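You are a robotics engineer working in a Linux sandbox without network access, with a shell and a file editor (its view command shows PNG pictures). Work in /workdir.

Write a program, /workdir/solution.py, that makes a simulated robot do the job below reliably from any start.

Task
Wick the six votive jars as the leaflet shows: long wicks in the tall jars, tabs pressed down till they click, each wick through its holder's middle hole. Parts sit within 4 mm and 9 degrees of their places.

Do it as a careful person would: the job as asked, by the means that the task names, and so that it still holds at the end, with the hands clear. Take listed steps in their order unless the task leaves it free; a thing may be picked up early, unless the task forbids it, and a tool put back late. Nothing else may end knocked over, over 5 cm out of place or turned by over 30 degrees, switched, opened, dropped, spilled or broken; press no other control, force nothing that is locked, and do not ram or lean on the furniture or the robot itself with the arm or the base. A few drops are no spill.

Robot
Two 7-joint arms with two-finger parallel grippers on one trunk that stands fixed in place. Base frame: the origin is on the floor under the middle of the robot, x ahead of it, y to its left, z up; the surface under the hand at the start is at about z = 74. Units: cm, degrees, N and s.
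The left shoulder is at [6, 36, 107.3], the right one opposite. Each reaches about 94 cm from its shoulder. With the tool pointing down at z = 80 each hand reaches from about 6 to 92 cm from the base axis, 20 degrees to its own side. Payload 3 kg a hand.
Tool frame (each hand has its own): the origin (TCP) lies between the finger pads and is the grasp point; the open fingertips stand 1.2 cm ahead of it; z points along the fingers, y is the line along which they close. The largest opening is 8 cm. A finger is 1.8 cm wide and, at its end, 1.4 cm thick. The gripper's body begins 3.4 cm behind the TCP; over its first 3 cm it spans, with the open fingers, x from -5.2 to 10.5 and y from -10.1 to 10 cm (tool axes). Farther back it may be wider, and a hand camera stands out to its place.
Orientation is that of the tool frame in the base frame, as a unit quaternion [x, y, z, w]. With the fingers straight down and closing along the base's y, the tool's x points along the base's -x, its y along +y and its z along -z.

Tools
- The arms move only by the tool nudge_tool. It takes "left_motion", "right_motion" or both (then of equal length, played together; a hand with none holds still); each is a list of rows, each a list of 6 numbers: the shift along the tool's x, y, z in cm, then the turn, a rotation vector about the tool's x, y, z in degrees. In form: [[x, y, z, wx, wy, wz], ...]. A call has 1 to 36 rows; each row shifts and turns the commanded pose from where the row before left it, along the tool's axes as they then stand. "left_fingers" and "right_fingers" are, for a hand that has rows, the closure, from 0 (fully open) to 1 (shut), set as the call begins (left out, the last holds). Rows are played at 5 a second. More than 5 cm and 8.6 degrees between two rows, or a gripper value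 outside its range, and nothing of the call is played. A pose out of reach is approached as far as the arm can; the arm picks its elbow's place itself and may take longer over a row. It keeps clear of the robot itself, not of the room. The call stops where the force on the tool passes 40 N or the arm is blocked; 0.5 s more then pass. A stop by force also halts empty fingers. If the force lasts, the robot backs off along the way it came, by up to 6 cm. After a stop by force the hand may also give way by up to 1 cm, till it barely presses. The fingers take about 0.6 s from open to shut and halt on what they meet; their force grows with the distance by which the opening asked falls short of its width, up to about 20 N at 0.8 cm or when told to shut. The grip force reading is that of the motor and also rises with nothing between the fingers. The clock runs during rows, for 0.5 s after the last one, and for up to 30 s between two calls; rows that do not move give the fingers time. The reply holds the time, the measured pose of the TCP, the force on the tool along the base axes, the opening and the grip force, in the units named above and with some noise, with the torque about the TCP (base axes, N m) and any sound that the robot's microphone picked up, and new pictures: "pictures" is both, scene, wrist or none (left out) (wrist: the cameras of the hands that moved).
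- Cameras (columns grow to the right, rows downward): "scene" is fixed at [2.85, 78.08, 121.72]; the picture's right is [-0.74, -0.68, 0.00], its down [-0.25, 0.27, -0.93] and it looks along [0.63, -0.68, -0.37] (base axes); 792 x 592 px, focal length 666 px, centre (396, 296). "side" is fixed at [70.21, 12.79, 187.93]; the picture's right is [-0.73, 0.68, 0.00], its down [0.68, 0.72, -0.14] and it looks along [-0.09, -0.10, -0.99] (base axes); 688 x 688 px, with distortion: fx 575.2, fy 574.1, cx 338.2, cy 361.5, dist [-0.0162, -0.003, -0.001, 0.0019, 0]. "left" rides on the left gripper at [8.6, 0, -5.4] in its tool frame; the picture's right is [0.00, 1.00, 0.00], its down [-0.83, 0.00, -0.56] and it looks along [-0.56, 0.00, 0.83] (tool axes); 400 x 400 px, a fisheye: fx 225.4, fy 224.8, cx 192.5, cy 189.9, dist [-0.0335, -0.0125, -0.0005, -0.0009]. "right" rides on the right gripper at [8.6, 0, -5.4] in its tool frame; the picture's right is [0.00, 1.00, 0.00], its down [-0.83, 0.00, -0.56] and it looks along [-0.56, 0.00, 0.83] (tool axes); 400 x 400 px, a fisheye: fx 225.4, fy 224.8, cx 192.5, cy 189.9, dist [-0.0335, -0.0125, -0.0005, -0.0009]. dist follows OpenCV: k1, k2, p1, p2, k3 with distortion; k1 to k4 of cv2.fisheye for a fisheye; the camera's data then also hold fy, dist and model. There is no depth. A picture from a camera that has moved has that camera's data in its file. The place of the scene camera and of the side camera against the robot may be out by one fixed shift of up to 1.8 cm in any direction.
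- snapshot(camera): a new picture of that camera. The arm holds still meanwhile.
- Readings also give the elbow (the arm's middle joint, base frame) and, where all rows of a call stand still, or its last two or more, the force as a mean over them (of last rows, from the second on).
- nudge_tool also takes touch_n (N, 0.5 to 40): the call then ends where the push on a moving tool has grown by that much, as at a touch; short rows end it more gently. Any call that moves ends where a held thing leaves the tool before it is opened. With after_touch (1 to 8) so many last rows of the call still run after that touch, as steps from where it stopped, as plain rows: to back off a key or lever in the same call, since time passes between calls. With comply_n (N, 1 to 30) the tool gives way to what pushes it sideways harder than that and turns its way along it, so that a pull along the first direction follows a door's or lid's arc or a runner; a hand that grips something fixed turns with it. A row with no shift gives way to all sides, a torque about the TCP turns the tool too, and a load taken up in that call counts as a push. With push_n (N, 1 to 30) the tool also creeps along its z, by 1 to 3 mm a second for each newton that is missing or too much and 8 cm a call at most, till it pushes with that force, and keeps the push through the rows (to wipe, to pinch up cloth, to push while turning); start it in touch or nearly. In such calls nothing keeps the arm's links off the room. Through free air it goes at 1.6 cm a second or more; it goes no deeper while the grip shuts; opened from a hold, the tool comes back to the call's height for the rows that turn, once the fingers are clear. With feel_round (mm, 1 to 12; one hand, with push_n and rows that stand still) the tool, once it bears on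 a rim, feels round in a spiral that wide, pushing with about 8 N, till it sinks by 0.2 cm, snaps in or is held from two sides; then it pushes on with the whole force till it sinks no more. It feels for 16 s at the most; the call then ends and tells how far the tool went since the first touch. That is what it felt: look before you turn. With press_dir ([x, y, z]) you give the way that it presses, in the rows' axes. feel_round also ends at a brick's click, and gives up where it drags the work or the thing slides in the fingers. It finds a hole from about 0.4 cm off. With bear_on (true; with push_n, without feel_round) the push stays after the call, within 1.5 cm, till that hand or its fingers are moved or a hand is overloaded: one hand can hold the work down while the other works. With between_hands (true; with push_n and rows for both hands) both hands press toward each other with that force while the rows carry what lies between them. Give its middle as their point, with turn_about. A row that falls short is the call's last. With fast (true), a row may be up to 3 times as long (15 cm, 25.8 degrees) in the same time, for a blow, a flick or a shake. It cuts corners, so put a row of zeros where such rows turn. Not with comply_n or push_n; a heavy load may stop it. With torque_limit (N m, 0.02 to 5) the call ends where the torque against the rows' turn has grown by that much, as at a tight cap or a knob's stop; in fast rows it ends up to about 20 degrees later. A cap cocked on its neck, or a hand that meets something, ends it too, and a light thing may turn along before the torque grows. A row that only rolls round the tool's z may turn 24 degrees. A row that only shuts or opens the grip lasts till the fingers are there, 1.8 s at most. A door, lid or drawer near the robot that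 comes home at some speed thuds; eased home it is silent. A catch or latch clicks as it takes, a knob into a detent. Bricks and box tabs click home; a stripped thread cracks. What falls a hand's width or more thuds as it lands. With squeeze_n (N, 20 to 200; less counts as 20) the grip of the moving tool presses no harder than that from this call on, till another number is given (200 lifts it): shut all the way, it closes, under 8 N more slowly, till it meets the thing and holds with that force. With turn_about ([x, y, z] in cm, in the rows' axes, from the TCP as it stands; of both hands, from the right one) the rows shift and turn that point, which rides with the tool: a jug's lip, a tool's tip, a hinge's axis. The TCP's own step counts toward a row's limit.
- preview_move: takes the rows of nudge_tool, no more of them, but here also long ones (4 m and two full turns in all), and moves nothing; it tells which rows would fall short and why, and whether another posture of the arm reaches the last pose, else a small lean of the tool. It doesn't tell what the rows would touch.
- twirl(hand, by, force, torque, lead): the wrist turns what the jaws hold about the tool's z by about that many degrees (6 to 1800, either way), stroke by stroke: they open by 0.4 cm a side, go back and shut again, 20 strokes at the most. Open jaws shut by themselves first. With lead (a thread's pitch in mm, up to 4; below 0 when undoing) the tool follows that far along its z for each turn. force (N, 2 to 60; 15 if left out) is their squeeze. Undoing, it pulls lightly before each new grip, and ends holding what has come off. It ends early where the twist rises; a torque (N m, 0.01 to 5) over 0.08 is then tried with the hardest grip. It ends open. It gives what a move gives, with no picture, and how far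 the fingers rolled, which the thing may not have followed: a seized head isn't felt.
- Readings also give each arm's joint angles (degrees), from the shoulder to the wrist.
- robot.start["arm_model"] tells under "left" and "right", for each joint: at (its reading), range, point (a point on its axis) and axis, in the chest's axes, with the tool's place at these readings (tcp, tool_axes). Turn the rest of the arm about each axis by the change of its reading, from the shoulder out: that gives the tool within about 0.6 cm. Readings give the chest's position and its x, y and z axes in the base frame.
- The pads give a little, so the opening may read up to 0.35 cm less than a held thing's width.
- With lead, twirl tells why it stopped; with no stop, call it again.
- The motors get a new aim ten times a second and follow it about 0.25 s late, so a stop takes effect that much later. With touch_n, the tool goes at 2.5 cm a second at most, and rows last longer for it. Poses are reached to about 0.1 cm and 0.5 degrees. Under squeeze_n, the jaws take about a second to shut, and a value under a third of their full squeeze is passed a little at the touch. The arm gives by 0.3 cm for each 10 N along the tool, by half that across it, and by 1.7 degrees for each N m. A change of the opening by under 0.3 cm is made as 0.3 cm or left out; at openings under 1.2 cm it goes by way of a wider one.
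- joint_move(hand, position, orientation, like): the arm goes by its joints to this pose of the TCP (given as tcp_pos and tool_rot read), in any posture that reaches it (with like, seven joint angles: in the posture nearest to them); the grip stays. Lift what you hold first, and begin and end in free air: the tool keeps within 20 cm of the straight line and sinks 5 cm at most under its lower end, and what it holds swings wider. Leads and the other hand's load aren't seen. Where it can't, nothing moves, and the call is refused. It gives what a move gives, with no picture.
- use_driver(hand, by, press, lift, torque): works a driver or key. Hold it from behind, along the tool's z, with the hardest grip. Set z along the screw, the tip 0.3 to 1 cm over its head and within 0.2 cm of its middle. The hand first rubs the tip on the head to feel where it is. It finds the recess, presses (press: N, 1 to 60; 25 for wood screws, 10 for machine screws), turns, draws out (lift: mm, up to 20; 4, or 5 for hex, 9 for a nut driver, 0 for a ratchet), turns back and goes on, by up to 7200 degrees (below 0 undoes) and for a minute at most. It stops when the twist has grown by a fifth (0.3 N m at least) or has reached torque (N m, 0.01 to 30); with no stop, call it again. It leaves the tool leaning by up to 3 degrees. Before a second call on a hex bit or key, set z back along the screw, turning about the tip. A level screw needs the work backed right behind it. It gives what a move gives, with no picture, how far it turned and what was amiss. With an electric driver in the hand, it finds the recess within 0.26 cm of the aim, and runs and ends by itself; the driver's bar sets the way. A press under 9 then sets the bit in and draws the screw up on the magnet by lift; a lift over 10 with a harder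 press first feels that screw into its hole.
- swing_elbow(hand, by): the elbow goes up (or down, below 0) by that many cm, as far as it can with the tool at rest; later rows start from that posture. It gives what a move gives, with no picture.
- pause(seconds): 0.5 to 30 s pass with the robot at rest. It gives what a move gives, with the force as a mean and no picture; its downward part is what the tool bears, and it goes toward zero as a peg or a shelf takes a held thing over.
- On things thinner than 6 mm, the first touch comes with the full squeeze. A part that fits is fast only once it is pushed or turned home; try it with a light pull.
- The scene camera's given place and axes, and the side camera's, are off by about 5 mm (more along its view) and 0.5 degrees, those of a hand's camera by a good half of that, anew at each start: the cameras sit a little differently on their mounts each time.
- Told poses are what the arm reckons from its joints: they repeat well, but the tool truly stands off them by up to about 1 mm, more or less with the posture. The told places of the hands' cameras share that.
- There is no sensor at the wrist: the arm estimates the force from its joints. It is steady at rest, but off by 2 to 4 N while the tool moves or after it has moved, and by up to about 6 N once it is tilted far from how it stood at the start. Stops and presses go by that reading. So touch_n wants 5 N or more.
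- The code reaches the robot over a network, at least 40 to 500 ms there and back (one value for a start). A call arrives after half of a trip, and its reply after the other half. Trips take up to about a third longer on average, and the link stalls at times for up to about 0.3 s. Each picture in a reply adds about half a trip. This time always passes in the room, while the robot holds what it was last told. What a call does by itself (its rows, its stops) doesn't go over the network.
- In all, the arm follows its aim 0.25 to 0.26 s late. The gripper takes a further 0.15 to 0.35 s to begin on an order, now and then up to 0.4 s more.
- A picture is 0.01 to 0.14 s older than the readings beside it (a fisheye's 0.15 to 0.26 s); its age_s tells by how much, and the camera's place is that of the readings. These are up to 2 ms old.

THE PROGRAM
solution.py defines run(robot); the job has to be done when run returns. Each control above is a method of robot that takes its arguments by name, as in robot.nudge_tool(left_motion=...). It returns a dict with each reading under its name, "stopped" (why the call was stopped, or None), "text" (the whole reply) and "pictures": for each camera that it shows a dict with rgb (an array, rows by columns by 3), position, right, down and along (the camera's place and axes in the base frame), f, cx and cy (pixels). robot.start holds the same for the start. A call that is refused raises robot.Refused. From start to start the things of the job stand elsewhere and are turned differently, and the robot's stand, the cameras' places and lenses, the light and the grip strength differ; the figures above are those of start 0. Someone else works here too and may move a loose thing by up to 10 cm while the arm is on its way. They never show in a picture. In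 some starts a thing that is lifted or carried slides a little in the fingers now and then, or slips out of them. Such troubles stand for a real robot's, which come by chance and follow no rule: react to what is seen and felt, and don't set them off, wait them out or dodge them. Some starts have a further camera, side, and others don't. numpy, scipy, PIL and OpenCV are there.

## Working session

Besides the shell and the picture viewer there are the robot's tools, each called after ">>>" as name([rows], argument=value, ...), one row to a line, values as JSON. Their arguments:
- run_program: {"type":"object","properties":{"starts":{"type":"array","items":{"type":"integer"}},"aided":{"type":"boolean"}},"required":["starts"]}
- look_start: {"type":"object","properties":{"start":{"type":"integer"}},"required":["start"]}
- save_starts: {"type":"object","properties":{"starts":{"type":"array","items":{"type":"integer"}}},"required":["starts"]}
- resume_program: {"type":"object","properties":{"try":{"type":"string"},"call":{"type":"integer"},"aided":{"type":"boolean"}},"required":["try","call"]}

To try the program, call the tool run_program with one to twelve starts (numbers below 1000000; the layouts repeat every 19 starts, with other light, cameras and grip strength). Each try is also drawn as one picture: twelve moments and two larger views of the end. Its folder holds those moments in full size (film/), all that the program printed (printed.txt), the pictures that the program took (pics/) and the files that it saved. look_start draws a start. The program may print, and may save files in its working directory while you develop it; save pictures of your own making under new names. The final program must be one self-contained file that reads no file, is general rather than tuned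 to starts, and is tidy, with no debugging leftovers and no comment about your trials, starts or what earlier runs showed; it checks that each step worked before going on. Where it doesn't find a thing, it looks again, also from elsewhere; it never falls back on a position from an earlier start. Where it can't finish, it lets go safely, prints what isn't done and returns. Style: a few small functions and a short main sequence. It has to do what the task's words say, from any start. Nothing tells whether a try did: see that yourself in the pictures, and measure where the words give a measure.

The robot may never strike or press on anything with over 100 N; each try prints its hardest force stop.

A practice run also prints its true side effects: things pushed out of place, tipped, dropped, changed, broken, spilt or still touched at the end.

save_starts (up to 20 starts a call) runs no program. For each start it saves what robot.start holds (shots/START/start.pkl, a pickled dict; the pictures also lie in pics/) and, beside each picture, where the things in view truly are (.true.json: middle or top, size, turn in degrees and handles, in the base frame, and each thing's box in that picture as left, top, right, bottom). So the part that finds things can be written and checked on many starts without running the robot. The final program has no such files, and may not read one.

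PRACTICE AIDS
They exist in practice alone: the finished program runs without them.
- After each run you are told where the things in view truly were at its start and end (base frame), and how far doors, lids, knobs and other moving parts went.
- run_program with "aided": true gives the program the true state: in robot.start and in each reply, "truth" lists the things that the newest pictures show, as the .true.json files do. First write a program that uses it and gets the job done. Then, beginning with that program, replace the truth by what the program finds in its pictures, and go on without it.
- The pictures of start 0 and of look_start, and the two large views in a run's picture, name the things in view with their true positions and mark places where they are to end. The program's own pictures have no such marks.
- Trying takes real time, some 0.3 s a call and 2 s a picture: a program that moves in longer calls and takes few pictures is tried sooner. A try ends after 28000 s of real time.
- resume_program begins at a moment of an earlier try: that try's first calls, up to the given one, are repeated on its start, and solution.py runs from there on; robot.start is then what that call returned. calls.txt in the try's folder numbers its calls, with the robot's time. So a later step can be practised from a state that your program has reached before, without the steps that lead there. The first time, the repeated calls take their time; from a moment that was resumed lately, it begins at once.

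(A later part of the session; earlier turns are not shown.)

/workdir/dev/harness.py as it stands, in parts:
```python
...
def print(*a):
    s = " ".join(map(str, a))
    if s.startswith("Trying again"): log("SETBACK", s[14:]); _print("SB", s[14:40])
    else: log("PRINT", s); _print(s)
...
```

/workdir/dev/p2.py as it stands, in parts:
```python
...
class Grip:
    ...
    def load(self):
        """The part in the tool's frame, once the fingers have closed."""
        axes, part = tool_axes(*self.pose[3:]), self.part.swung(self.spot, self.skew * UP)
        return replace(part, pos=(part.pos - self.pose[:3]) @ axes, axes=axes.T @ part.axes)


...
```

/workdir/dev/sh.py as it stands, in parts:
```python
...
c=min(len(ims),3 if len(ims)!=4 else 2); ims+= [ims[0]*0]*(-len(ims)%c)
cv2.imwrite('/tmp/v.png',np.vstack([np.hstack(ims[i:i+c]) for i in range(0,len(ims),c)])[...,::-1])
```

>>> run_program(starts=[74,75,76,77,78,79,80,81,82,83,84,85])

```text
start 74: the program ran to its end; ended at 2885 s after 759 calls; force stops 0; side effects: none; picture: runs/017_start74/film.png
truly, at the start (base frame, cm): pouring board middle [59.1, 17.4, 75.1], turned -91.0 degrees; tall votive jar middle [58.7, 41.1, 77.9], turned 7.0 degrees; small wick holder middle [48.9, -2.8, 76.5], turned 0.0 degrees; tall votive jar middle [81.6, 39.3, 77.9], turned -22.0 degrees; small wick holder middle [49.0, -7.1, 76.5], turned 0.0 degrees; tall votive jar middle [42.0, 54.1, 77.9], turned -134.0 degrees; small wick holder middle [49.0, -11.4, 76.5], turned 0.0 degrees; short votive jar middle [40.2, 40.7, 76.7], turned -143.0 degrees; small wick holder middle [49.0, -15.7, 76.5], turned 0.0 degrees; short votive jar middle [39.2, 28.5, 76.7], turned 51.0 degrees; small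 wick holder middle [49.1, -20.0, 76.5], turned 0.0 degrees; short votive jar middle [59.8, 51.6, 76.7], turned 171.0 degrees; small wick holder middle [49.1, -24.3, 76.5], turned 0.0 degrees; long wick middle [60.8, -5.8, 79.7], turned 104.0 degrees; long wick middle [61.8, -9.7, 79.7], turned 104.0 degrees; long wick middle [62.8, -13.6, 79.7], turned 104.0 degrees
truly, at the end (base frame, cm): pouring board middle [59.0, 17.4, 75.1], turned -91.0 degrees; tall votive jar middle [63.9, 7.5, 78.9], turned -23.0 degrees; small wick holder middle [53.9, 17.5, 80.1], turned -1.0 degrees; tall votive jar middle [64.0, 17.5, 78.9], turned -38.0 degrees; small wick holder middle [64.1, 27.4, 82.5], turned -1.0 degrees; tall votive jar middle [64.1, 27.4, 78.9], turned -164.0 degrees; small wick holder middle [53.9, 7.4, 80.1], turned 179.0 degrees; short votive jar middle [53.9, 17.5, 77.7], turned -159.0 degrees; small wick holder middle [53.9, 7.4, 80.4], turned -1.0 degrees; short votive jar middle [53.9, 7.4, 77.7], turned 36.0 degrees; small wick holder middle [63.9, 7.6, 82.5], turned -1.0 degrees; short votive jar middle [54.1, 27.6, 77.7], turned 141.0 degrees; small wick holder middle [54.0, 27.6, 80.1], turned -1.0 degrees; long wick middle [64.1, 27.4, 80.5], turned 119.0 degrees; long wick middle [64.0, 17.5, 80.5], turned 117.0 degrees; long wick middle [63.9, 7.5, 80.5], turned 123.0 degrees
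Trying again: a part slipped out of the fingers.
Not fitted: ['holder']

start 75: the program ran to its end; ended at 809 s after 426 calls; force stops 0; side effects: none; picture: runs/017_start75/film.png
truly, at the start (base frame, cm): pouring board middle [62.8, 26.5, 75.1], turned -177.0 degrees; tall votive jar middle [80.4, 59.2, 77.9], turned 132.0 degrees; small wick holder middle [60.7, 8.6, 76.5], turned 3.0 degrees; tall votive jar middle [67.2, 81.2, 77.9], turned -167.0 degrees; small wick holder middle [60.9, 4.3, 76.5], turned 3.0 degrees; tall votive jar middle [87.4, 68.5, 77.9], turned -2.0 degrees; small wick holder middle [61.1, 0.0, 76.5], turned 3.0 degrees; short votive jar middle [69.9, 50.7, 76.7], turned -6.0 degrees; small wick holder middle [61.3, -4.3, 76.5], turned 3.0 degrees; short votive jar middle [51.4, 67.1, 76.7], turned -20.0 degrees; small wick holder middle [61.5, -8.6, 76.5], turned 3.0 degrees; short votive jar middle [52.2, 51.2, 76.7], turned -72.0 degrees; small wick holder middle [61.8, -12.9, 76.5], turned 3.0 degrees; long wick middle [75.6, 9.9, 79.7], turned 80.0 degrees; long wick middle [74.9, 5.9, 79.7], turned 80.0 degrees; long wick middle [74.3, 2.0, 79.7], turned 80.0 degrees
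truly, at the end (base frame, cm): pouring board middle [62.8, 26.5, 75.1], turned -177.0 degrees; tall votive jar middle [53.0, 21.2, 78.9], turned 102.0 degrees; small wick holder middle [62.3, 31.6, 80.1], turned -87.0 degrees; tall votive jar middle [62.9, 21.6, 78.9], turned 148.0 degrees; small wick holder middle [72.9, 22.0, 82.5], turned -88.0 degrees; tall votive jar middle [73.0, 22.1, 78.9], turned -34.0 degrees; small wick holder middle [53.0, 21.3, 82.5], turned 92.0 degrees; short votive jar middle [62.4, 31.6, 77.7], turned 25.0 degrees; small wick holder middle [63.0, 21.6, 82.5], turned -87.0 degrees; short votive jar middle [72.5, 32.1, 77.7], turned -5.0 degrees; small wick holder middle [72.5, 32.2, 80.1], turned -88.0 degrees; short votive jar middle [52.6, 31.2, 77.7], turned -131.0 degrees; small wick holder middle [52.5, 31.3, 80.1], turned -88.0 degrees; long wick middle [53.0, 21.2, 80.5], turned 82.0 degrees; long wick middle [62.9, 21.6, 80.5], turned 82.0 degrees; long wick middle [73.0, 22.1, 80.5], turned 94.0 degrees
Trying again: a tall jar isn't where it was let go.
All six jars are wicked.

start 76: the program ran to its end; ended at 838 s after 413 calls; force stops 0; side effects: none; picture: runs/017_start76/film.png
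truly, at the start (base frame, cm): pouring board middle [61.1, 7.4, 75.1], turned 8.0 degrees; tall votive jar middle [78.5, 30.0, 77.9], turned 34.0 degrees; small wick holder middle [55.7, -15.7, 76.5], turned 22.0 degrees; tall votive jar middle [81.9, 49.4, 77.9], turned 106.0 degrees; small wick holder middle [57.3, -19.7, 76.5], turned 22.0 degrees; tall votive jar middle [61.6, 27.4, 77.9], turned -28.0 degrees; small wick holder middle [58.9, -23.7, 76.5], turned 22.0 degrees; short votive jar middle [68.2, 51.4, 76.7], turned 51.0 degrees; small wick holder middle [60.5, -27.7, 76.5], turned 22.0 degrees; short votive jar middle [71.2, 39.5, 76.7], turned 2.0 degrees; small wick holder middle [62.1, -31.7, 76.5], turned 22.0 degrees; short votive jar middle [51.4, 27.8, 76.7], turned -93.0 degrees; small wick holder middle [63.8, -35.6, 76.5], turned 22.0 degrees; long wick middle [78.1, -13.1, 79.7], turned 81.0 degrees; long wick middle [77.4, -17.1, 79.7], turned 81.0 degrees; long wick middle [76.8, -21.0, 79.7], turned 81.0 degrees
truly, at the end (base frame, cm): pouring board middle [61.1, 7.4, 75.1], turned 8.0 degrees; tall votive jar middle [61.8, 2.5, 78.9], turned 3.0 degrees; small wick holder middle [71.7, 3.9, 82.5], turned 98.0 degrees; tall votive jar middle [71.7, 3.9, 78.9], turned 62.0 degrees; small wick holder middle [61.7, 2.6, 82.5], turned 97.0 degrees; tall votive jar middle [51.9, 1.0, 78.9], turned -43.0 degrees; small wick holder middle [51.8, 0.9, 82.5], turned 98.0 degrees; short votive jar middle [70.2, 13.8, 77.7], turned 4.0 degrees; small wick holder middle [60.3, 12.4, 80.1], turned 97.0 degrees; short votive jar middle [60.3, 12.3, 77.7], turned -29.0 degrees; small wick holder middle [50.3, 10.9, 80.1], turned 97.0 degrees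; short votive jar middle [50.4, 10.9, 77.7], turned -124.0 degrees; small wick holder middle [70.1, 13.8, 80.1], turned 97.0 degrees; long wick middle [51.9, 1.0, 80.5], turned 96.0 degrees; long wick middle [61.8, 2.5, 80.5], turned 95.0 degrees; long wick middle [71.7, 3.9, 80.5], turned 93.0 degrees
Trying again: a part slipped out of the fingers.
All six jars are wicked.

start 77: the program ran to its end; ended at 827 s after 388 calls; force stops 0; side effects: none; picture: runs/017_start77/film.png
truly, at the start (base frame, cm): pouring board middle [48.3, 23.7, 75.1], turned 6.0 degrees; tall votive jar middle [52.4, 55.3, 77.9], turned 172.0 degrees; small wick holder middle [34.7, 4.9, 76.5], turned 24.0 degrees; tall votive jar middle [57.2, 66.8, 77.9], turned -52.0 degrees; small wick holder middle [36.4, 0.9, 76.5], turned 24.0 degrees; tall votive jar middle [36.1, 57.7, 77.9], turned 144.0 degrees; small wick holder middle [38.1, -3.0, 76.5], turned 24.0 degrees; short votive jar middle [60.8, 49.0, 76.7], turned 83.0 degrees; small wick holder middle [39.9, -6.9, 76.5], turned 24.0 degrees; short votive jar middle [34.4, 43.9, 76.7], turned 174.0 degrees; small wick holder middle [41.6, -10.9, 76.5], turned 24.0 degrees; short votive jar middle [40.6, 75.1, 76.7], turned -126.0 degrees; small wick holder middle [43.3, -14.8, 76.5], turned 24.0 degrees; long wick middle [59.2, -1.1, 79.7], turned 123.0 degrees; long wick middle [61.3, -4.4, 79.7], turned 123.0 degrees; long wick middle [63.5, -7.8, 79.7], turned 123.0 degrees
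truly, at the end (base frame, cm): pouring board middle [48.3, 23.7, 75.1], turned 6.0 degrees; tall votive jar middle [38.8, 17.7, 78.9], turned 98.0 degrees; small wick holder middle [58.6, 19.6, 82.5], turned 95.0 degrees; tall votive jar middle [48.7, 18.7, 78.9], turned -96.0 degrees; small wick holder middle [48.6, 18.8, 82.5], turned 96.0 degrees; tall votive jar middle [58.6, 19.7, 78.9], turned 99.0 degrees; small wick holder middle [38.8, 17.8, 82.5], turned 96.0 degrees; short votive jar middle [37.8, 27.6, 77.7], turned 23.0 degrees; small wick holder middle [57.6, 29.7, 80.1], turned -84.0 degrees; short votive jar middle [47.7, 28.6, 77.7], turned -141.0 degrees; small wick holder middle [47.7, 28.5, 80.1], turned 96.0 degrees; short votive jar middle [57.7, 29.6, 77.7], turned -126.0 degrees; small wick holder middle [37.6, 27.7, 80.1], turned 96.0 degrees; long wick middle [38.8, 17.7, 80.5], turned 123.0 degrees; long wick middle [48.7, 18.7, 80.5], turned 127.0 degrees; long wick middle [58.6, 19.7, 80.5], turned 138.0 degrees
Trying again: a tall jar isn't where it was.
All six jars are wicked.

start 78: the program ran to its end; ended at 777 s after 375 calls; force stops 0; side effects: none; picture: runs/017_start78/film.png
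truly, at the start (base frame, cm): pouring board middle [51.0, 23.5, 75.1], turned -83.0 degrees; tall votive jar middle [51.7, 50.5, 77.9], turned 111.0 degrees; small wick holder middle [40.5, 2.8, 76.5], turned 8.0 degrees; tall votive jar middle [67.3, 64.5, 77.9], turned 137.0 degrees; small wick holder middle [41.1, -1.4, 76.5], turned 8.0 degrees; tall votive jar middle [42.0, 69.1, 77.9], turned 11.0 degrees; small wick holder middle [41.8, -5.7, 76.5], turned 8.0 degrees; short votive jar middle [66.6, 53.6, 76.7], turned -3.0 degrees; small wick holder middle [42.4, -9.9, 76.5], turned 8.0 degrees; short votive jar middle [54.4, 67.2, 76.7], turned -31.0 degrees; small wick holder middle [43.0, -14.2, 76.5], turned 8.0 degrees; short votive jar middle [40.4, 47.2, 76.7], turned 168.0 degrees; small wick holder middle [43.6, -18.4, 76.5], turned 8.0 degrees; long wick middle [61.7, -1.6, 79.7], turned 72.0 degrees; long wick middle [60.4, -5.4, 79.7], turned 72.0 degrees; long wick middle [59.2, -9.2, 79.7], turned 72.0 degrees
truly, at the end (base frame, cm): pouring board middle [51.0, 23.5, 75.1], turned -83.0 degrees; tall votive jar middle [57.1, 14.1, 78.9], turned 95.0 degrees; small wick holder middle [54.6, 33.9, 82.5], turned 7.0 degrees; tall votive jar middle [55.9, 24.0, 78.9], turned 92.0 degrees; small wick holder middle [55.9, 23.9, 82.5], turned 7.0 degrees; tall votive jar middle [54.7, 34.0, 78.9], turned -34.0 degrees; small wick holder middle [57.1, 14.1, 82.5], turned 8.0 degrees; short votive jar middle [46.0, 22.8, 77.7], turned -34.0 degrees; small wick holder middle [44.7, 32.6, 80.1], turned 7.0 degrees; short votive jar middle [44.8, 32.7, 77.7], turned -61.0 degrees; small wick holder middle [46.0, 22.9, 80.1], turned 7.0 degrees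; short votive jar middle [47.2, 12.9, 77.7], turned 138.0 degrees; small wick holder middle [47.1, 12.9, 80.1], turned 7.0 degrees; long wick middle [54.7, 34.0, 80.5], turned 108.0 degrees; long wick middle [55.9, 24.0, 80.5], turned 93.0 degrees; long wick middle [57.1, 14.1, 80.5], turned 87.0 degrees
Trying again: a tall jar isn't where it was.
All six jars are wicked.

start 79: the program ran to its end; ended at 746 s after 396 calls; force stops 0; side effects: none; picture: runs/017_start79/film.png
truly, at the start (base frame, cm): pouring board middle [63.3, 19.9, 75.1], turned 81.0 degrees; tall votive jar middle [70.3, 54.5, 77.9], turned 154.0 degrees; small wick holder middle [57.6, -0.9, 76.5], turned 11.0 degrees; tall votive jar middle [80.2, 49.6, 77.9], turned 173.0 degrees; small wick holder middle [58.4, -5.1, 76.5], turned 11.0 degrees; tall votive jar middle [87.0, 59.9, 77.9], turned -74.0 degrees; small wick holder middle [59.2, -9.3, 76.5], turned 11.0 degrees; short votive jar middle [57.9, 45.1, 76.7], turned 74.0 degrees; small wick holder middle [60.0, -13.6, 76.5], turned 11.0 degrees; short votive jar middle [54.8, 69.9, 76.7], turned 169.0 degrees; small wick holder middle [60.8, -17.8, 76.5], turned 11.0 degrees; short votive jar middle [68.4, 42.2, 76.7], turned 165.0 degrees; small wick holder middle [61.5, -22.0, 76.5], turned 11.0 degrees; long wick middle [80.6, -3.3, 79.7], turned 100.0 degrees; long wick middle [81.3, -7.3, 79.7], turned 100.0 degrees; long wick middle [81.9, -11.2, 79.7], turned 100.0 degrees
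truly, at the end (base frame, cm): pouring board middle [63.3, 19.9, 75.1], turned 81.0 degrees; tall votive jar middle [68.3, 19.0, 78.9], turned 124.0 degrees; small wick holder middle [56.7, 10.7, 80.1], turned -9.0 degrees; tall votive jar middle [66.8, 9.2, 78.9], turned 142.0 degrees; small wick holder middle [69.9, 29.0, 82.5], turned -9.0 degrees; tall votive jar middle [69.9, 29.0, 78.9], turned -89.0 degrees; small wick holder middle [68.3, 19.0, 82.5], turned -9.0 degrees; short votive jar middle [58.4, 20.6, 77.7], turned 43.0 degrees; small wick holder middle [66.8, 9.2, 82.5], turned -9.0 degrees; short votive jar middle [60.0, 30.5, 77.7], turned 140.0 degrees; small wick holder middle [60.1, 30.4, 80.1], turned -8.0 degrees; short votive jar middle [56.7, 10.7, 77.7], turned 164.0 degrees; small wick holder middle [58.3, 20.6, 80.1], turned -9.0 degrees; long wick middle [69.9, 29.0, 80.5], turned 102.0 degrees; long wick middle [68.3, 19.0, 80.5], turned 115.0 degrees; long wick middle [66.8, 9.2, 80.5], turned 113.0 degrees
Trying again: a short wick isn't where it was.
All six jars are wicked.

start 80: the program ran to its end; ended at 683 s after 364 calls; force stops 0; side effects: none; picture: runs/017_start80/film.png
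truly, at the start (base frame, cm): pouring board middle [64.1, 10.8, 75.1], turned -109.0 degrees; tall votive jar middle [70.0, 39.3, 77.9], turned 157.0 degrees; small wick holder middle [60.9, -13.0, 76.5], turned 18.0 degrees; tall votive jar middle [54.9, 52.9, 77.9], turned 115.0 degrees; small wick holder middle [62.2, -17.1, 76.5], turned 18.0 degrees; tall votive jar middle [72.2, 52.0, 77.9], turned 8.0 degrees; small wick holder middle [63.5, -21.2, 76.5], turned 18.0 degrees; short votive jar middle [81.8, 44.0, 76.7], turned 97.0 degrees; small wick holder middle [64.8, -25.3, 76.5], turned 18.0 degrees; short votive jar middle [83.5, 30.8, 76.7], turned 90.0 degrees; small wick holder middle [66.1, -29.4, 76.5], turned 18.0 degrees; short votive jar middle [57.2, 41.5, 76.7], turned -93.0 degrees; small wick holder middle [67.4, -33.5, 76.5], turned 18.0 degrees; long wick middle [78.9, -11.8, 79.7], turned 89.0 degrees; long wick middle [78.8, -15.8, 79.7], turned 89.0 degrees; long wick middle [78.8, -19.8, 79.7], turned 89.0 degrees
truly, at the end (base frame, cm): pouring board middle [64.1, 10.8, 75.1], turned -109.0 degrees; tall votive jar middle [65.5, -0.3, 78.9], turned 127.0 degrees; small wick holder middle [72.0, 18.5, 82.5], turned -19.0 degrees; tall votive jar middle [72.0, 18.6, 78.9], turned 86.0 degrees; small wick holder middle [68.7, 9.2, 82.5], turned -19.0 degrees; tall votive jar middle [68.8, 9.1, 78.9], turned -22.0 degrees; small wick holder middle [65.5, -0.3, 82.5], turned -19.0 degrees; short votive jar middle [59.4, 12.4, 77.7], turned 82.0 degrees; small wick holder middle [62.5, 21.8, 80.1], turned -19.0 degrees; short votive jar middle [62.6, 21.8, 77.7], turned 75.0 degrees; small wick holder middle [59.3, 12.4, 80.1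], turned -19.0 degrees; short votive jar middle [56.0, 2.9, 77.7], turned -125.0 degrees; small wick holder middle [56.0, 3.0, 80.1], turned -19.0 degrees; long wick middle [72.0, 18.6, 80.5], turned 102.0 degrees; long wick middle [68.8, 9.1, 80.5], turned 102.0 degrees; long wick middle [65.5, -0.3, 80.5], turned 97.0 degrees
All six jars are wicked.

start 81: the program ran to its end; ended at 793 s after 395 calls; force stops 0; side effects: none; picture: runs/017_start81/film.png
truly, at the start (base frame, cm): pouring board middle [53.9, 14.7, 75.1], turned 167.0 degrees; tall votive jar middle [62.6, 32.7, 77.9], turned 93.0 degrees; small wick holder middle [50.7, -10.8, 76.5], turned 4.0 degrees; tall votive jar middle [44.0, 66.2, 77.9], turned 17.0 degrees; small wick holder middle [51.0, -15.1, 76.5], turned 4.0 degrees; tall votive jar middle [45.8, 55.4, 77.9], turned -170.0 degrees; small wick holder middle [51.3, -19.4, 76.5], turned 4.0 degrees; short votive jar middle [47.2, 36.6, 76.7], turned 149.0 degrees; small wick holder middle [51.6, -23.7, 76.5], turned 4.0 degrees; short votive jar middle [64.0, 53.0, 76.7], turned 79.0 degrees; small wick holder middle [51.9, -27.9, 76.5], turned 4.0 degrees; short votive jar middle [54.8, 48.1, 76.7], turned -155.0 degrees; small wick holder middle [52.2, -32.2, 76.5], turned 4.0 degrees; long wick middle [63.0, -8.0, 79.7], turned 86.0 degrees; long wick middle [62.7, -12.0, 79.7], turned 86.0 degrees; long wick middle [62.5, -16.0, 79.7], turned 86.0 degrees
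truly, at the end (base frame, cm): pouring board middle [53.9, 14.7, 75.1], turned 167.0 degrees; tall votive jar middle [62.6, 7.7, 78.9], turned 62.0 degrees; small wick holder middle [43.0, 12.1, 82.5], turned 78.0 degrees; tall votive jar middle [43.0, 12.1, 78.9], turned -44.0 degrees; small wick holder middle [52.8, 9.9, 82.5], turned 78.0 degrees; tall votive jar middle [52.8, 9.9, 78.9], turned 128.0 degrees; small wick holder middle [62.5, 7.8, 82.5], turned 78.0 degrees; short votive jar middle [64.7, 17.4, 77.7], turned 178.0 degrees; small wick holder middle [45.0, 21.8, 80.1], turned 78.0 degrees; short votive jar middle [45.1, 21.8, 77.7], turned 5.0 degrees; small wick holder middle [54.8, 19.5, 80.1], turned 78.0 degrees; short votive jar middle [54.9, 19.5, 77.7], turned -161.0 degrees; small wick holder middle [64.7, 17.3, 80.1], turned 78.0 degrees; long wick middle [43.0, 12.1, 80.5], turned 85.0 degrees; long wick middle [52.8, 9.9, 80.5], turned 98.0 degrees; long wick middle [62.6, 7.7, 80.5], turned 99.0 degrees
Trying again: a short jar isn't where it was.
All six jars are wicked.

start 82: the program ran to its end; ended at 700 s after 365 calls; force stops 0; side effects: none; picture: runs/017_start82/film.png
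truly, at the start (base frame, cm): pouring board middle [51.3, 13.6, 75.1], turned -98.0 degrees; tall votive jar middle [51.3, 36.7, 77.9], turned 35.0 degrees; small wick holder middle [36.2, -6.6, 76.5], turned -1.0 degrees; tall votive jar middle [62.4, 55.0, 77.9], turned -156.0 degrees; small wick holder middle [36.1, -10.9, 76.5], turned -1.0 degrees; tall votive jar middle [58.5, 67.3, 77.9], turned 169.0 degrees; small wick holder middle [36.0, -15.2, 76.5], turned -1.0 degrees; short votive jar middle [40.4, 46.8, 76.7], turned -60.0 degrees; small wick holder middle [36.0, -19.5, 76.5], turned -1.0 degrees; short votive jar middle [33.9, 26.3, 76.7], turned -107.0 degrees; small wick holder middle [35.9, -23.8, 76.5], turned -1.0 degrees; short votive jar middle [48.8, 57.5, 76.7], turned -138.0 degrees; small wick holder middle [35.9, -28.1, 76.5], turned -1.0 degrees; long wick middle [47.0, -7.0, 79.7], turned 97.0 degrees; long wick middle [47.5, -11.0, 79.7], turned 97.0 degrees; long wick middle [48.0, -15.0, 79.7], turned 97.0 degrees
truly, at the end (base frame, cm): pouring board middle [51.3, 13.6, 75.1], turned -98.0 degrees; tall votive jar middle [54.7, 3.0, 78.9], turned 6.0 degrees; small wick holder middle [57.6, 22.7, 82.5], turned -8.0 degrees; tall votive jar middle [56.2, 12.9, 78.9], turned 159.0 degrees; small wick holder middle [56.2, 12.8, 82.5], turned -9.0 degrees; tall votive jar middle [57.6, 22.7, 78.9], turned 127.0 degrees; small wick holder middle [54.7, 3.0, 82.5], turned -8.0 degrees; short votive jar middle [46.3, 14.3, 77.7], turned -103.0 degrees; small wick holder middle [47.7, 24.1, 80.1], turned -9.0 degrees; short votive jar middle [44.8, 4.5, 77.7], turned -137.0 degrees; small wick holder middle [46.3, 14.4, 80.1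], turned -8.0 degrees; short votive jar middle [47.7, 24.1, 77.7], turned 176.0 degrees; small wick holder middle [44.7, 4.5, 80.1], turned -8.0 degrees; long wick middle [57.6, 22.7, 80.5], turned 137.0 degrees; long wick middle [56.2, 12.9, 80.5], turned 122.0 degrees; long wick middle [54.7, 3.0, 80.5], turned 123.0 degrees
All six jars are wicked.

start 83: the program ran to its end; ended at 820 s after 374 calls; force stops 0; side effects: none; picture: runs/017_start83/film.png
truly, at the start (base frame, cm): pouring board middle [58.7, 11.8, 75.1], turned -12.0 degrees; tall votive jar middle [44.4, 47.9, 77.9], turned -49.0 degrees; small wick holder middle [47.9, -8.5, 76.5], turned 26.0 degrees; tall votive jar middle [84.0, 36.8, 77.9], turned -16.0 degrees; small wick holder middle [49.8, -12.4, 76.5], turned 26.0 degrees; tall votive jar middle [67.8, 47.3, 77.9], turned -8.0 degrees; small wick holder middle [51.6, -16.3, 76.5], turned 26.0 degrees; short votive jar middle [60.0, 33.6, 76.7], turned -27.0 degrees; small wick holder middle [53.5, -20.2, 76.5], turned 26.0 degrees; short votive jar middle [42.9, 60.9, 76.7], turned -8.0 degrees; small wick holder middle [55.3, -24.0, 76.5], turned 26.0 degrees; short votive jar middle [55.8, 48.1, 76.7], turned -102.0 degrees; small wick holder middle [57.2, -27.9, 76.5], turned 26.0 degrees; long wick middle [72.7, -9.4, 79.7], turned 78.0 degrees; long wick middle [71.8, -13.3, 79.7], turned 78.0 degrees; long wick middle [71.0, -17.2, 79.7], turned 78.0 degrees
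truly, at the end (base frame, cm): pouring board middle [58.7, 11.8, 75.1], turned -12.0 degrees; tall votive jar middle [57.7, 6.8, 78.9], turned -95.0 degrees; small wick holder middle [47.9, 8.8, 82.5], turned 78.0 degrees; tall votive jar middle [47.9, 8.8, 78.9], turned -31.0 degrees; small wick holder middle [67.4, 4.7, 82.5], turned 77.0 degrees; tall votive jar middle [67.4, 4.7, 78.9], turned -53.0 degrees; small wick holder middle [57.7, 6.7, 82.5], turned 78.0 degrees; short votive jar middle [69.5, 14.5, 77.7], turned 5.0 degrees; small wick holder middle [49.9, 18.6, 80.1], turned 78.0 degrees; short votive jar middle [49.9, 18.6, 77.7], turned -8.0 degrees; small wick holder middle [69.6, 14.3, 80.1], turned 78.0 degrees; short votive jar middle [59.7, 16.6, 77.7], turned -87.0 degrees; small wick holder middle [59.7, 16.6, 80.1], turned 77.0 degrees; long wick middle [47.9, 8.8, 80.5], turned 94.0 degrees; long wick middle [57.7, 6.8, 80.5], turned 94.0 degrees; long wick middle [67.4, 4.7, 80.5], turned 94.0 degrees
All six jars are wicked.

start 84: the program ran to its end; ended at 856 s after 425 calls; force stops 0; side effects: none; picture: runs/017_start84/film.png
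truly, at the start (base frame, cm): pouring board middle [55.7, 21.4, 75.1], turned -92.0 degrees; tall votive jar middle [39.0, 18.5, 77.9], turned -20.0 degrees; small wick holder middle [47.3, 1.4, 76.5], turned -13.0 degrees; tall votive jar middle [56.9, 45.9, 77.9], turned 111.0 degrees; small wick holder middle [46.3, -2.7, 76.5], turned -13.0 degrees; tall votive jar middle [73.5, 61.7, 77.9], turned -52.0 degrees; small wick holder middle [45.3, -6.9, 76.5], turned -13.0 degrees; short votive jar middle [50.9, 57.8, 76.7], turned 65.0 degrees; small wick holder middle [44.3, -11.1, 76.5], turned -13.0 degrees; short votive jar middle [40.7, 42.5, 76.7], turned 48.0 degrees; small wick holder middle [43.3, -15.3, 76.5], turned -13.0 degrees; short votive jar middle [40.3, 58.1, 76.7], turned 174.0 degrees; small wick holder middle [42.3, -19.5, 76.5], turned -13.0 degrees; long wick middle [64.2, -6.9, 79.7], turned 76.0 degrees; long wick middle [63.3, -10.8, 79.7], turned 76.0 degrees; long wick middle [62.3, -14.7, 79.7], turned 76.0 degrees
truly, at the end (base frame, cm): pouring board middle [55.7, 21.4, 75.1], turned -92.0 degrees; tall votive jar middle [60.2, 11.3, 78.9], turned -20.0 degrees; small wick holder middle [50.3, 11.5, 80.1], turned -2.0 degrees; tall votive jar middle [60.6, 21.2, 78.9], turned 82.0 degrees; small wick holder middle [60.9, 31.2, 82.5], turned -2.0 degrees; tall votive jar middle [60.9, 31.2, 78.9], turned -67.0 degrees; small wick holder middle [60.6, 21.2, 82.5], turned -2.0 degrees; short votive jar middle [50.6, 21.5, 77.7], turned 20.0 degrees; small wick holder middle [60.2, 11.3, 82.5], turned -2.0 degrees; short votive jar middle [50.3, 11.5, 77.7], turned 17.0 degrees; small wick holder middle [51.0, 31.7, 80.1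], turned -2.0 degrees; short votive jar middle [50.9, 31.7, 77.7], turned 143.0 degrees; small wick holder middle [50.5, 21.4, 80.1], turned -2.0 degrees; long wick middle [60.9, 31.2, 80.5], turned 108.0 degrees; long wick middle [60.6, 21.2, 80.5], turned 93.0 degrees; long wick middle [60.2, 11.3, 80.5], turned 88.0 degrees
Trying again: a tall jar isn't where it was.
Trying again: a part slipped out of the fingers.
Trying again: a part slipped out of the fingers.
All six jars are wicked.

start 85: the program ran to its end; ended at 722 s after 374 calls; force stops 0; side effects: none; picture: runs/017_start85/film.png
truly, at the start (base frame, cm): pouring board middle [57.8, 23.4, 75.1], turned -163.0 degrees; tall votive jar middle [42.7, 43.8, 77.9], turned 176.0 degrees; small wick holder middle [48.7, -2.0, 76.5], turned 27.0 degrees; tall votive jar middle [72.9, 46.4, 77.9], turned 102.0 degrees; small wick holder middle [50.7, -5.8, 76.5], turned 27.0 degrees; tall votive jar middle [53.4, 50.2, 77.9], turned 25.0 degrees; small wick holder middle [52.6, -9.7, 76.5], turned 27.0 degrees; short votive jar middle [45.0, 52.2, 76.7], turned -87.0 degrees; small wick holder middle [54.6, -13.5, 76.5], turned 27.0 degrees; short votive jar middle [46.5, 64.4, 76.7], turned -47.0 degrees; small wick holder middle [56.5, -17.3, 76.5], turned 27.0 degrees; short votive jar middle [67.8, 75.5, 76.7], turned -142.0 degrees; small wick holder middle [58.5, -21.2, 76.5], turned 27.0 degrees; long wick middle [68.7, 4.2, 79.7], turned 107.0 degrees; long wick middle [69.9, 0.4, 79.7], turned 107.0 degrees; long wick middle [71.0, -3.5, 79.7], turned 107.0 degrees
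truly, at the end (base frame, cm): pouring board middle [57.8, 23.4, 75.1], turned -163.0 degrees; tall votive jar middle [49.5, 15.8, 78.9], turned 131.0 degrees; small wick holder middle [68.8, 21.7, 82.5], turned -73.0 degrees; tall votive jar middle [59.2, 18.7, 78.9], turned 85.0 degrees; small wick holder middle [59.2, 18.7, 82.5], turned 107.0 degrees; tall votive jar middle [68.7, 21.6, 78.9], turned -6.0 degrees; small wick holder middle [49.4, 15.8, 82.5], turned 107.0 degrees; short votive jar middle [46.8, 25.2, 77.7], turned -133.0 degrees; small wick holder middle [65.8, 31.0, 80.1], turned -73.0 degrees; short votive jar middle [56.4, 28.2, 77.7], turned -109.0 degrees; small wick holder middle [56.2, 28.3, 80.1], turned -74.0 degrees; short votive jar middle [65.8, 31.1, 77.7], turned 156.0 degrees; small wick holder middle [46.7, 25.4, 80.1], turned 107.0 degrees; long wick middle [49.5, 15.8, 80.5], turned 106.0 degrees; long wick middle [59.2, 18.7, 80.5], turned 117.0 degrees; long wick middle [68.7, 21.6, 80.5], turned 138.0 degrees
All six jars are wicked.
```

```bash
cd /workdir/runs/017_start74; ls pics | wc -l; ls pics | sed -n 100,104p; cat printed.txt; python - <<'E'
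import json,glob,numpy as np
for f in sorted(glob.glob('pics/*.json'))[52:92]:
    d=json.load(open(f)); print(f[5:],d.get('time_s'),np.round(d['position'],1),np.round(d['along'],2))
print(d.keys())
E
```

```text
480
241_left.png
252_right.json
252_right.png
259_right.json
259_right.png
Trying again: a part slipped out of the fingers.
Not fitted: ['holder']
268_right.json None [ 57.3 -27.6  92.2] [ 0.54  0.15 -0.83]
275_right.json None [47.8  1.5 94.8] [ 0.4   0.4  -0.82]
288_left.json None [40.2 -7.  87.9] [ 0.56  0.01 -0.83]
295_left.json None [55.4 31.2 94.2] [ 0.56 -0.01 -0.83]
297_left.json None [55.3 24.3 94.3] [ 0.56 -0.01 -0.83]
304_left.json None [55.4 27.7 94.8] [ 0.56 -0.01 -0.83]
307_left.json None [ 40.2 -11.2  88.3] [ 0.56  0.   -0.83]
314_left.json None [55.2 21.2 94.2] [ 0.56 -0.01 -0.83]
316_left.json None [55.1 14.2 94.1] [ 0.56 -0.   -0.83]
323_left.json None [ 62.   18.3 104. ] [ 0.07 -0.02 -1.  ]
325_left.json None [60.6 33.1 99.4] [ 0.12 -0.55 -0.83]
327_left.json None [52.3  7.1 99.5] [ 0.41  0.38 -0.83]
330_left.json None [ 61.5   9.8 100.9] [ 0.12  0.39 -0.91]
332_left.json None [ 56.2  20.2 100.9] [ 0.39 -0.12 -0.91]
334_left.json None [ 66.5  25.4 100.8] [-0.13 -0.39 -0.91]
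337_left.json None [ 40.3 -15.6  88.9] [ 0.56  0.01 -0.83]
345_left.json None [55.2 21.2 94.1] [ 0.56 -0.   -0.83]
347_left.json None [55.1 14.2 94. ] [ 0.56 -0.   -0.83]
354_left.json None [55.2 17.7 94.6] [ 0.56 -0.   -0.83]
357_left.json None [ 40.4 -20.   88.3] [ 0.56  0.01 -0.83]
365_left.json None [55.2 11.3 94.1] [ 0.56 -0.01 -0.83]
367_left.json None [55.1  4.3 94.1] [ 0.56 -0.01 -0.83]
374_left.json None [55.1  7.8 94.6] [ 0.56 -0.01 -0.83]
377_left.json None [ 40.3 -24.2  88.3] [ 0.57  0.01 -0.82]
385_left.json None [45.5 31.3 91.8] [ 0.56 -0.   -0.83]
387_left.json None [45.3 24.4 91.8] [ 0.57 -0.01 -0.82]
394_left.json None [45.3 27.8 92.3] [ 0.56 -0.   -0.83]
397_left.json None [39.3 -2.9 86.7] [ 0.69  0.02 -0.72]
404_left.json None [44.2 21.3 90.1] [ 0.7  -0.01 -0.72]
406_left.json None [44.1 14.3 90.1] [ 0.7  -0.01 -0.72]
414_left.json None [44.1 17.8 90.9] [ 0.7  -0.01 -0.72]
418_left.json None [54.4 14.9 89.7] [ 0.87  0.24 -0.43]
424_left.json None [51.8 42.1 82.7] [ 0.91  0.   -0.42]
431_left.json None [51.8 42.2 81.6] [ 0.9   0.   -0.43]
434_left.json None [53.6 42.1 86. ] [ 0.56  0.   -0.83]
441_left.json None [45.  11.4 91.9] [ 0.56 -0.02 -0.82]
443_left.json None [45.   4.4 91.9] [ 0.56 -0.02 -0.82]
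455_left.json None [45.2  7.6 92.4] [ 0.56 -0.01 -0.83]
458_left.json None [ 57.2  21.2 100.8] [ 0.07 -0.14 -0.99]
460_left.json None [ 55.3  15.8 100.8] [ 0.15  0.07 -0.99]
dict_keys(['position', 'right', 'down', 'along', 'f', 'cx', 'cy', 'fy', 'dist', 'model', 'age_s'])
```

```bash
cd /workdir/runs/017_start74; cat > /workdir/dev/pv.py <<'E'
"""pv.py RUN "[call ids]" [size] -> /tmp/v.png"""
import sys,glob,cv2,numpy as np
ids=eval(sys.argv[2]); out=int(sys.argv[3]) if sys.argv[3:] else 500
ims=[]
for i in ids:
    f=glob.glob(f'/workdir/runs/{sys.argv[1]}/pics/{i:03d}_*.png')[0]
    im=cv2.resize(cv2.imread(f),(out,out),interpolation=cv2.INTER_CUBIC); cv2.putText(im,str(i),(5,25),0,0.8,(0,255,255),2); ims.append(im)
c=min(len(ims),3 if len(ims)!=4 else 2); ims+=[ims[0]*0]*(-len(ims)%c)
cv2.imwrite('/tmp/v.png',np.vstack([np.hstack(ims[i:i+c]) for i in range(0,len(ims),c)]))
E
python /workdir/dev/pv.py 017_start74 "[316,323,332,354,418,443]" 560
```

```text
(no output)
```

View /tmp/v.png

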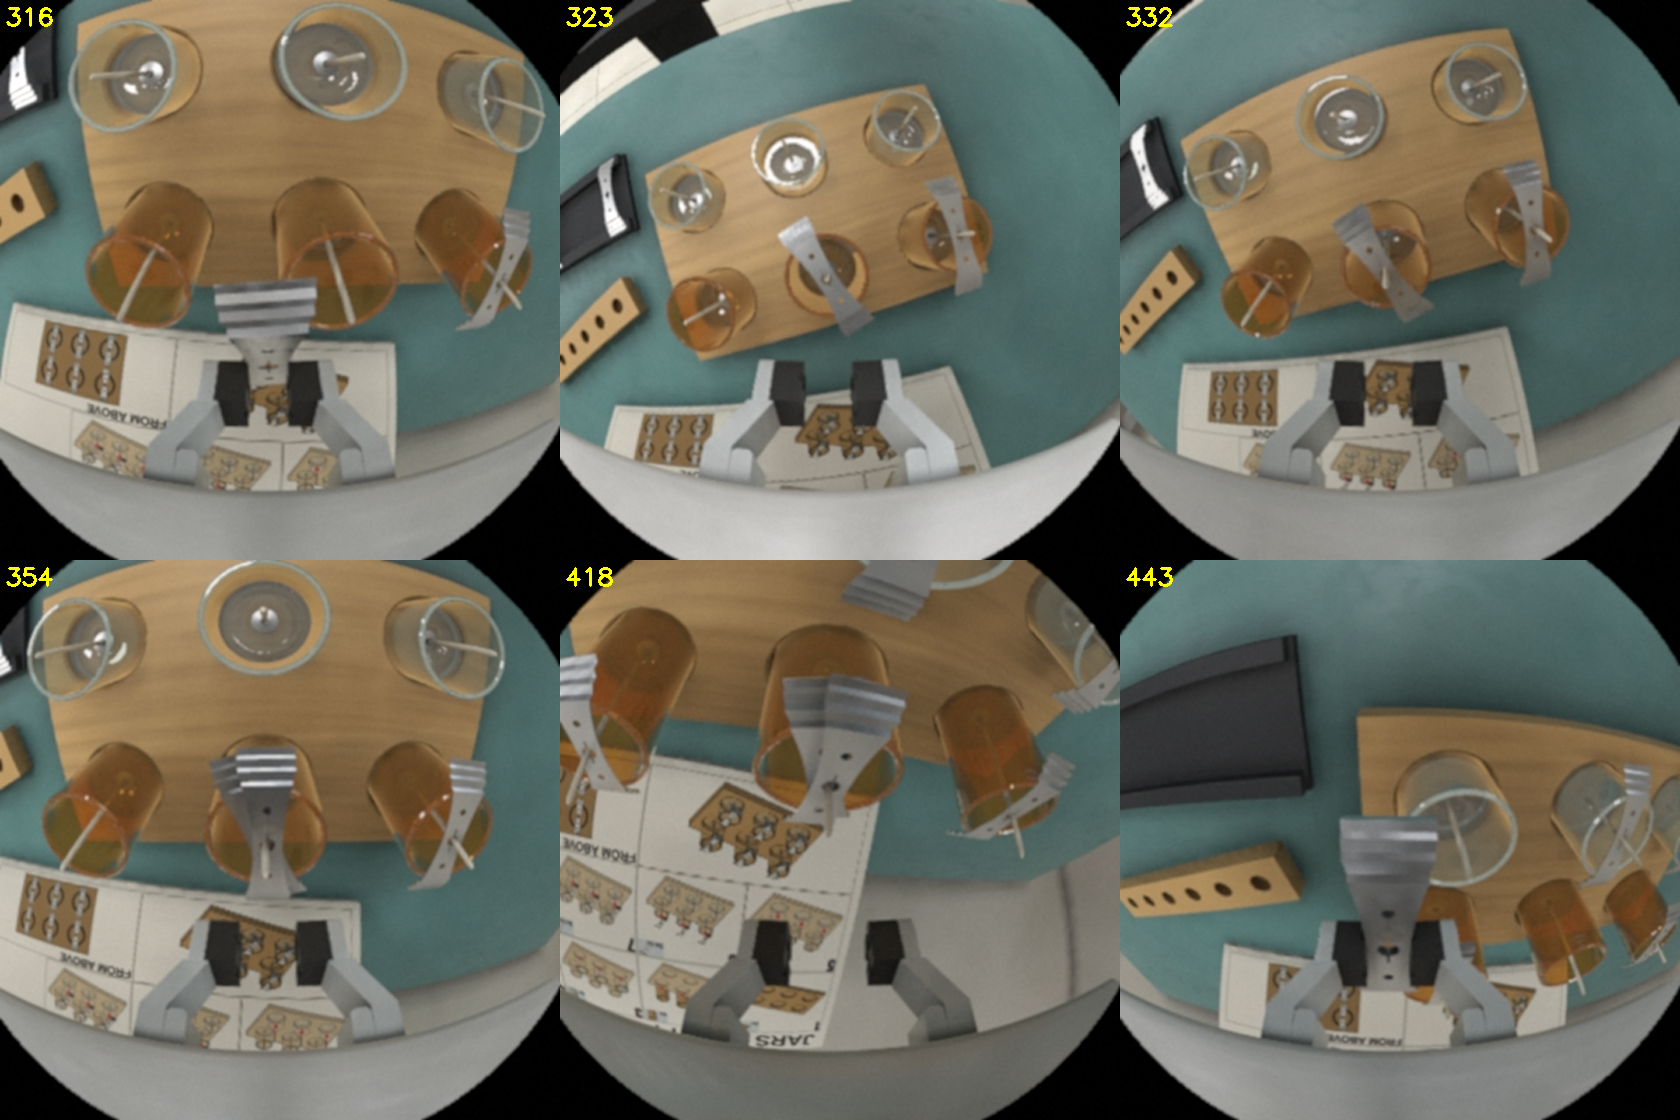

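```bash
cd /workdir; cat > dev/pl.py <<'E'
"""pl.py RUN first last: camera places"""
import json,glob,sys,numpy as np
out=[]
for f in sorted(glob.glob(f'/workdir/runs/{sys.argv[1]}/pics/*.json')):
    n=f.split('/')[-1]; i=int(n[:3])
    if int(sys.argv[2])<=i<=int(sys.argv[3]) and 'true' not in n:
        d=json.load(open(f)); out.append(f"{i}{n[4].upper()}{np.round(d['position']).astype(int).tolist()}".replace(' ',''))
print(' '.join(out))
E
python dev/pl.py 017_start75 45 170; echo; python dev/pl.py 017_start79 170 280
```

```text
47L[65,12,91] 50L[53,9,90] 53L[56,-3,90] 56L[59,1,103] 59L[61,30,101] 61L[60,24,101] 65L[72,57,92] 74L[45,24,90] 82L[45,23,92] 85L[60,77,91] 94L[55,24,90] 101L[55,24,92] 105L[77,66,85] 113L[64,27,84] 122L[64,27,86] 125L[65,24,103] 128L[68,37,99] 130L[62,11,99] 134L[71,15,98] 136L[65,24,97] 138L[74,31,97] 142L[65,27,93] 150L[55,44,92] 156L[55,44,93] 159L[54,44,91] 167L[65,25,90]

170L[47,65,89] 177L[51,30,88] 185L[51,30,90] 189L[72,2,92] 197L[60,31,96] 209R[72,-12,93] 216R[61,12,96] 226R[73,-14,92] 233R[59,4,98] 243R[72,-18,86] 246R[70,-19,100] 249R[71,-4,98] 251R[79,-30,98] 254R[87,-22,96] 256R[71,-18,94] 258R[83,-11,97] 262R[75,-23,87] 269R[53,23,90] 279R[74,-22,90]
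```

```bash
cd /workdir; python dev/pv.py 017_start75 "[105,113,122,125]" 450; cp /tmp/v.png /tmp/a.png; python dev/pv.py 017_start79 "[226,243,256,262]" 450; python -c "
import cv2,numpy as np
cv2.imwrite('/tmp/v.png',np.hstack([cv2.imread('/tmp/a.png'),cv2.imread('/tmp/v.png')]))"
```

```text
(no output)
```

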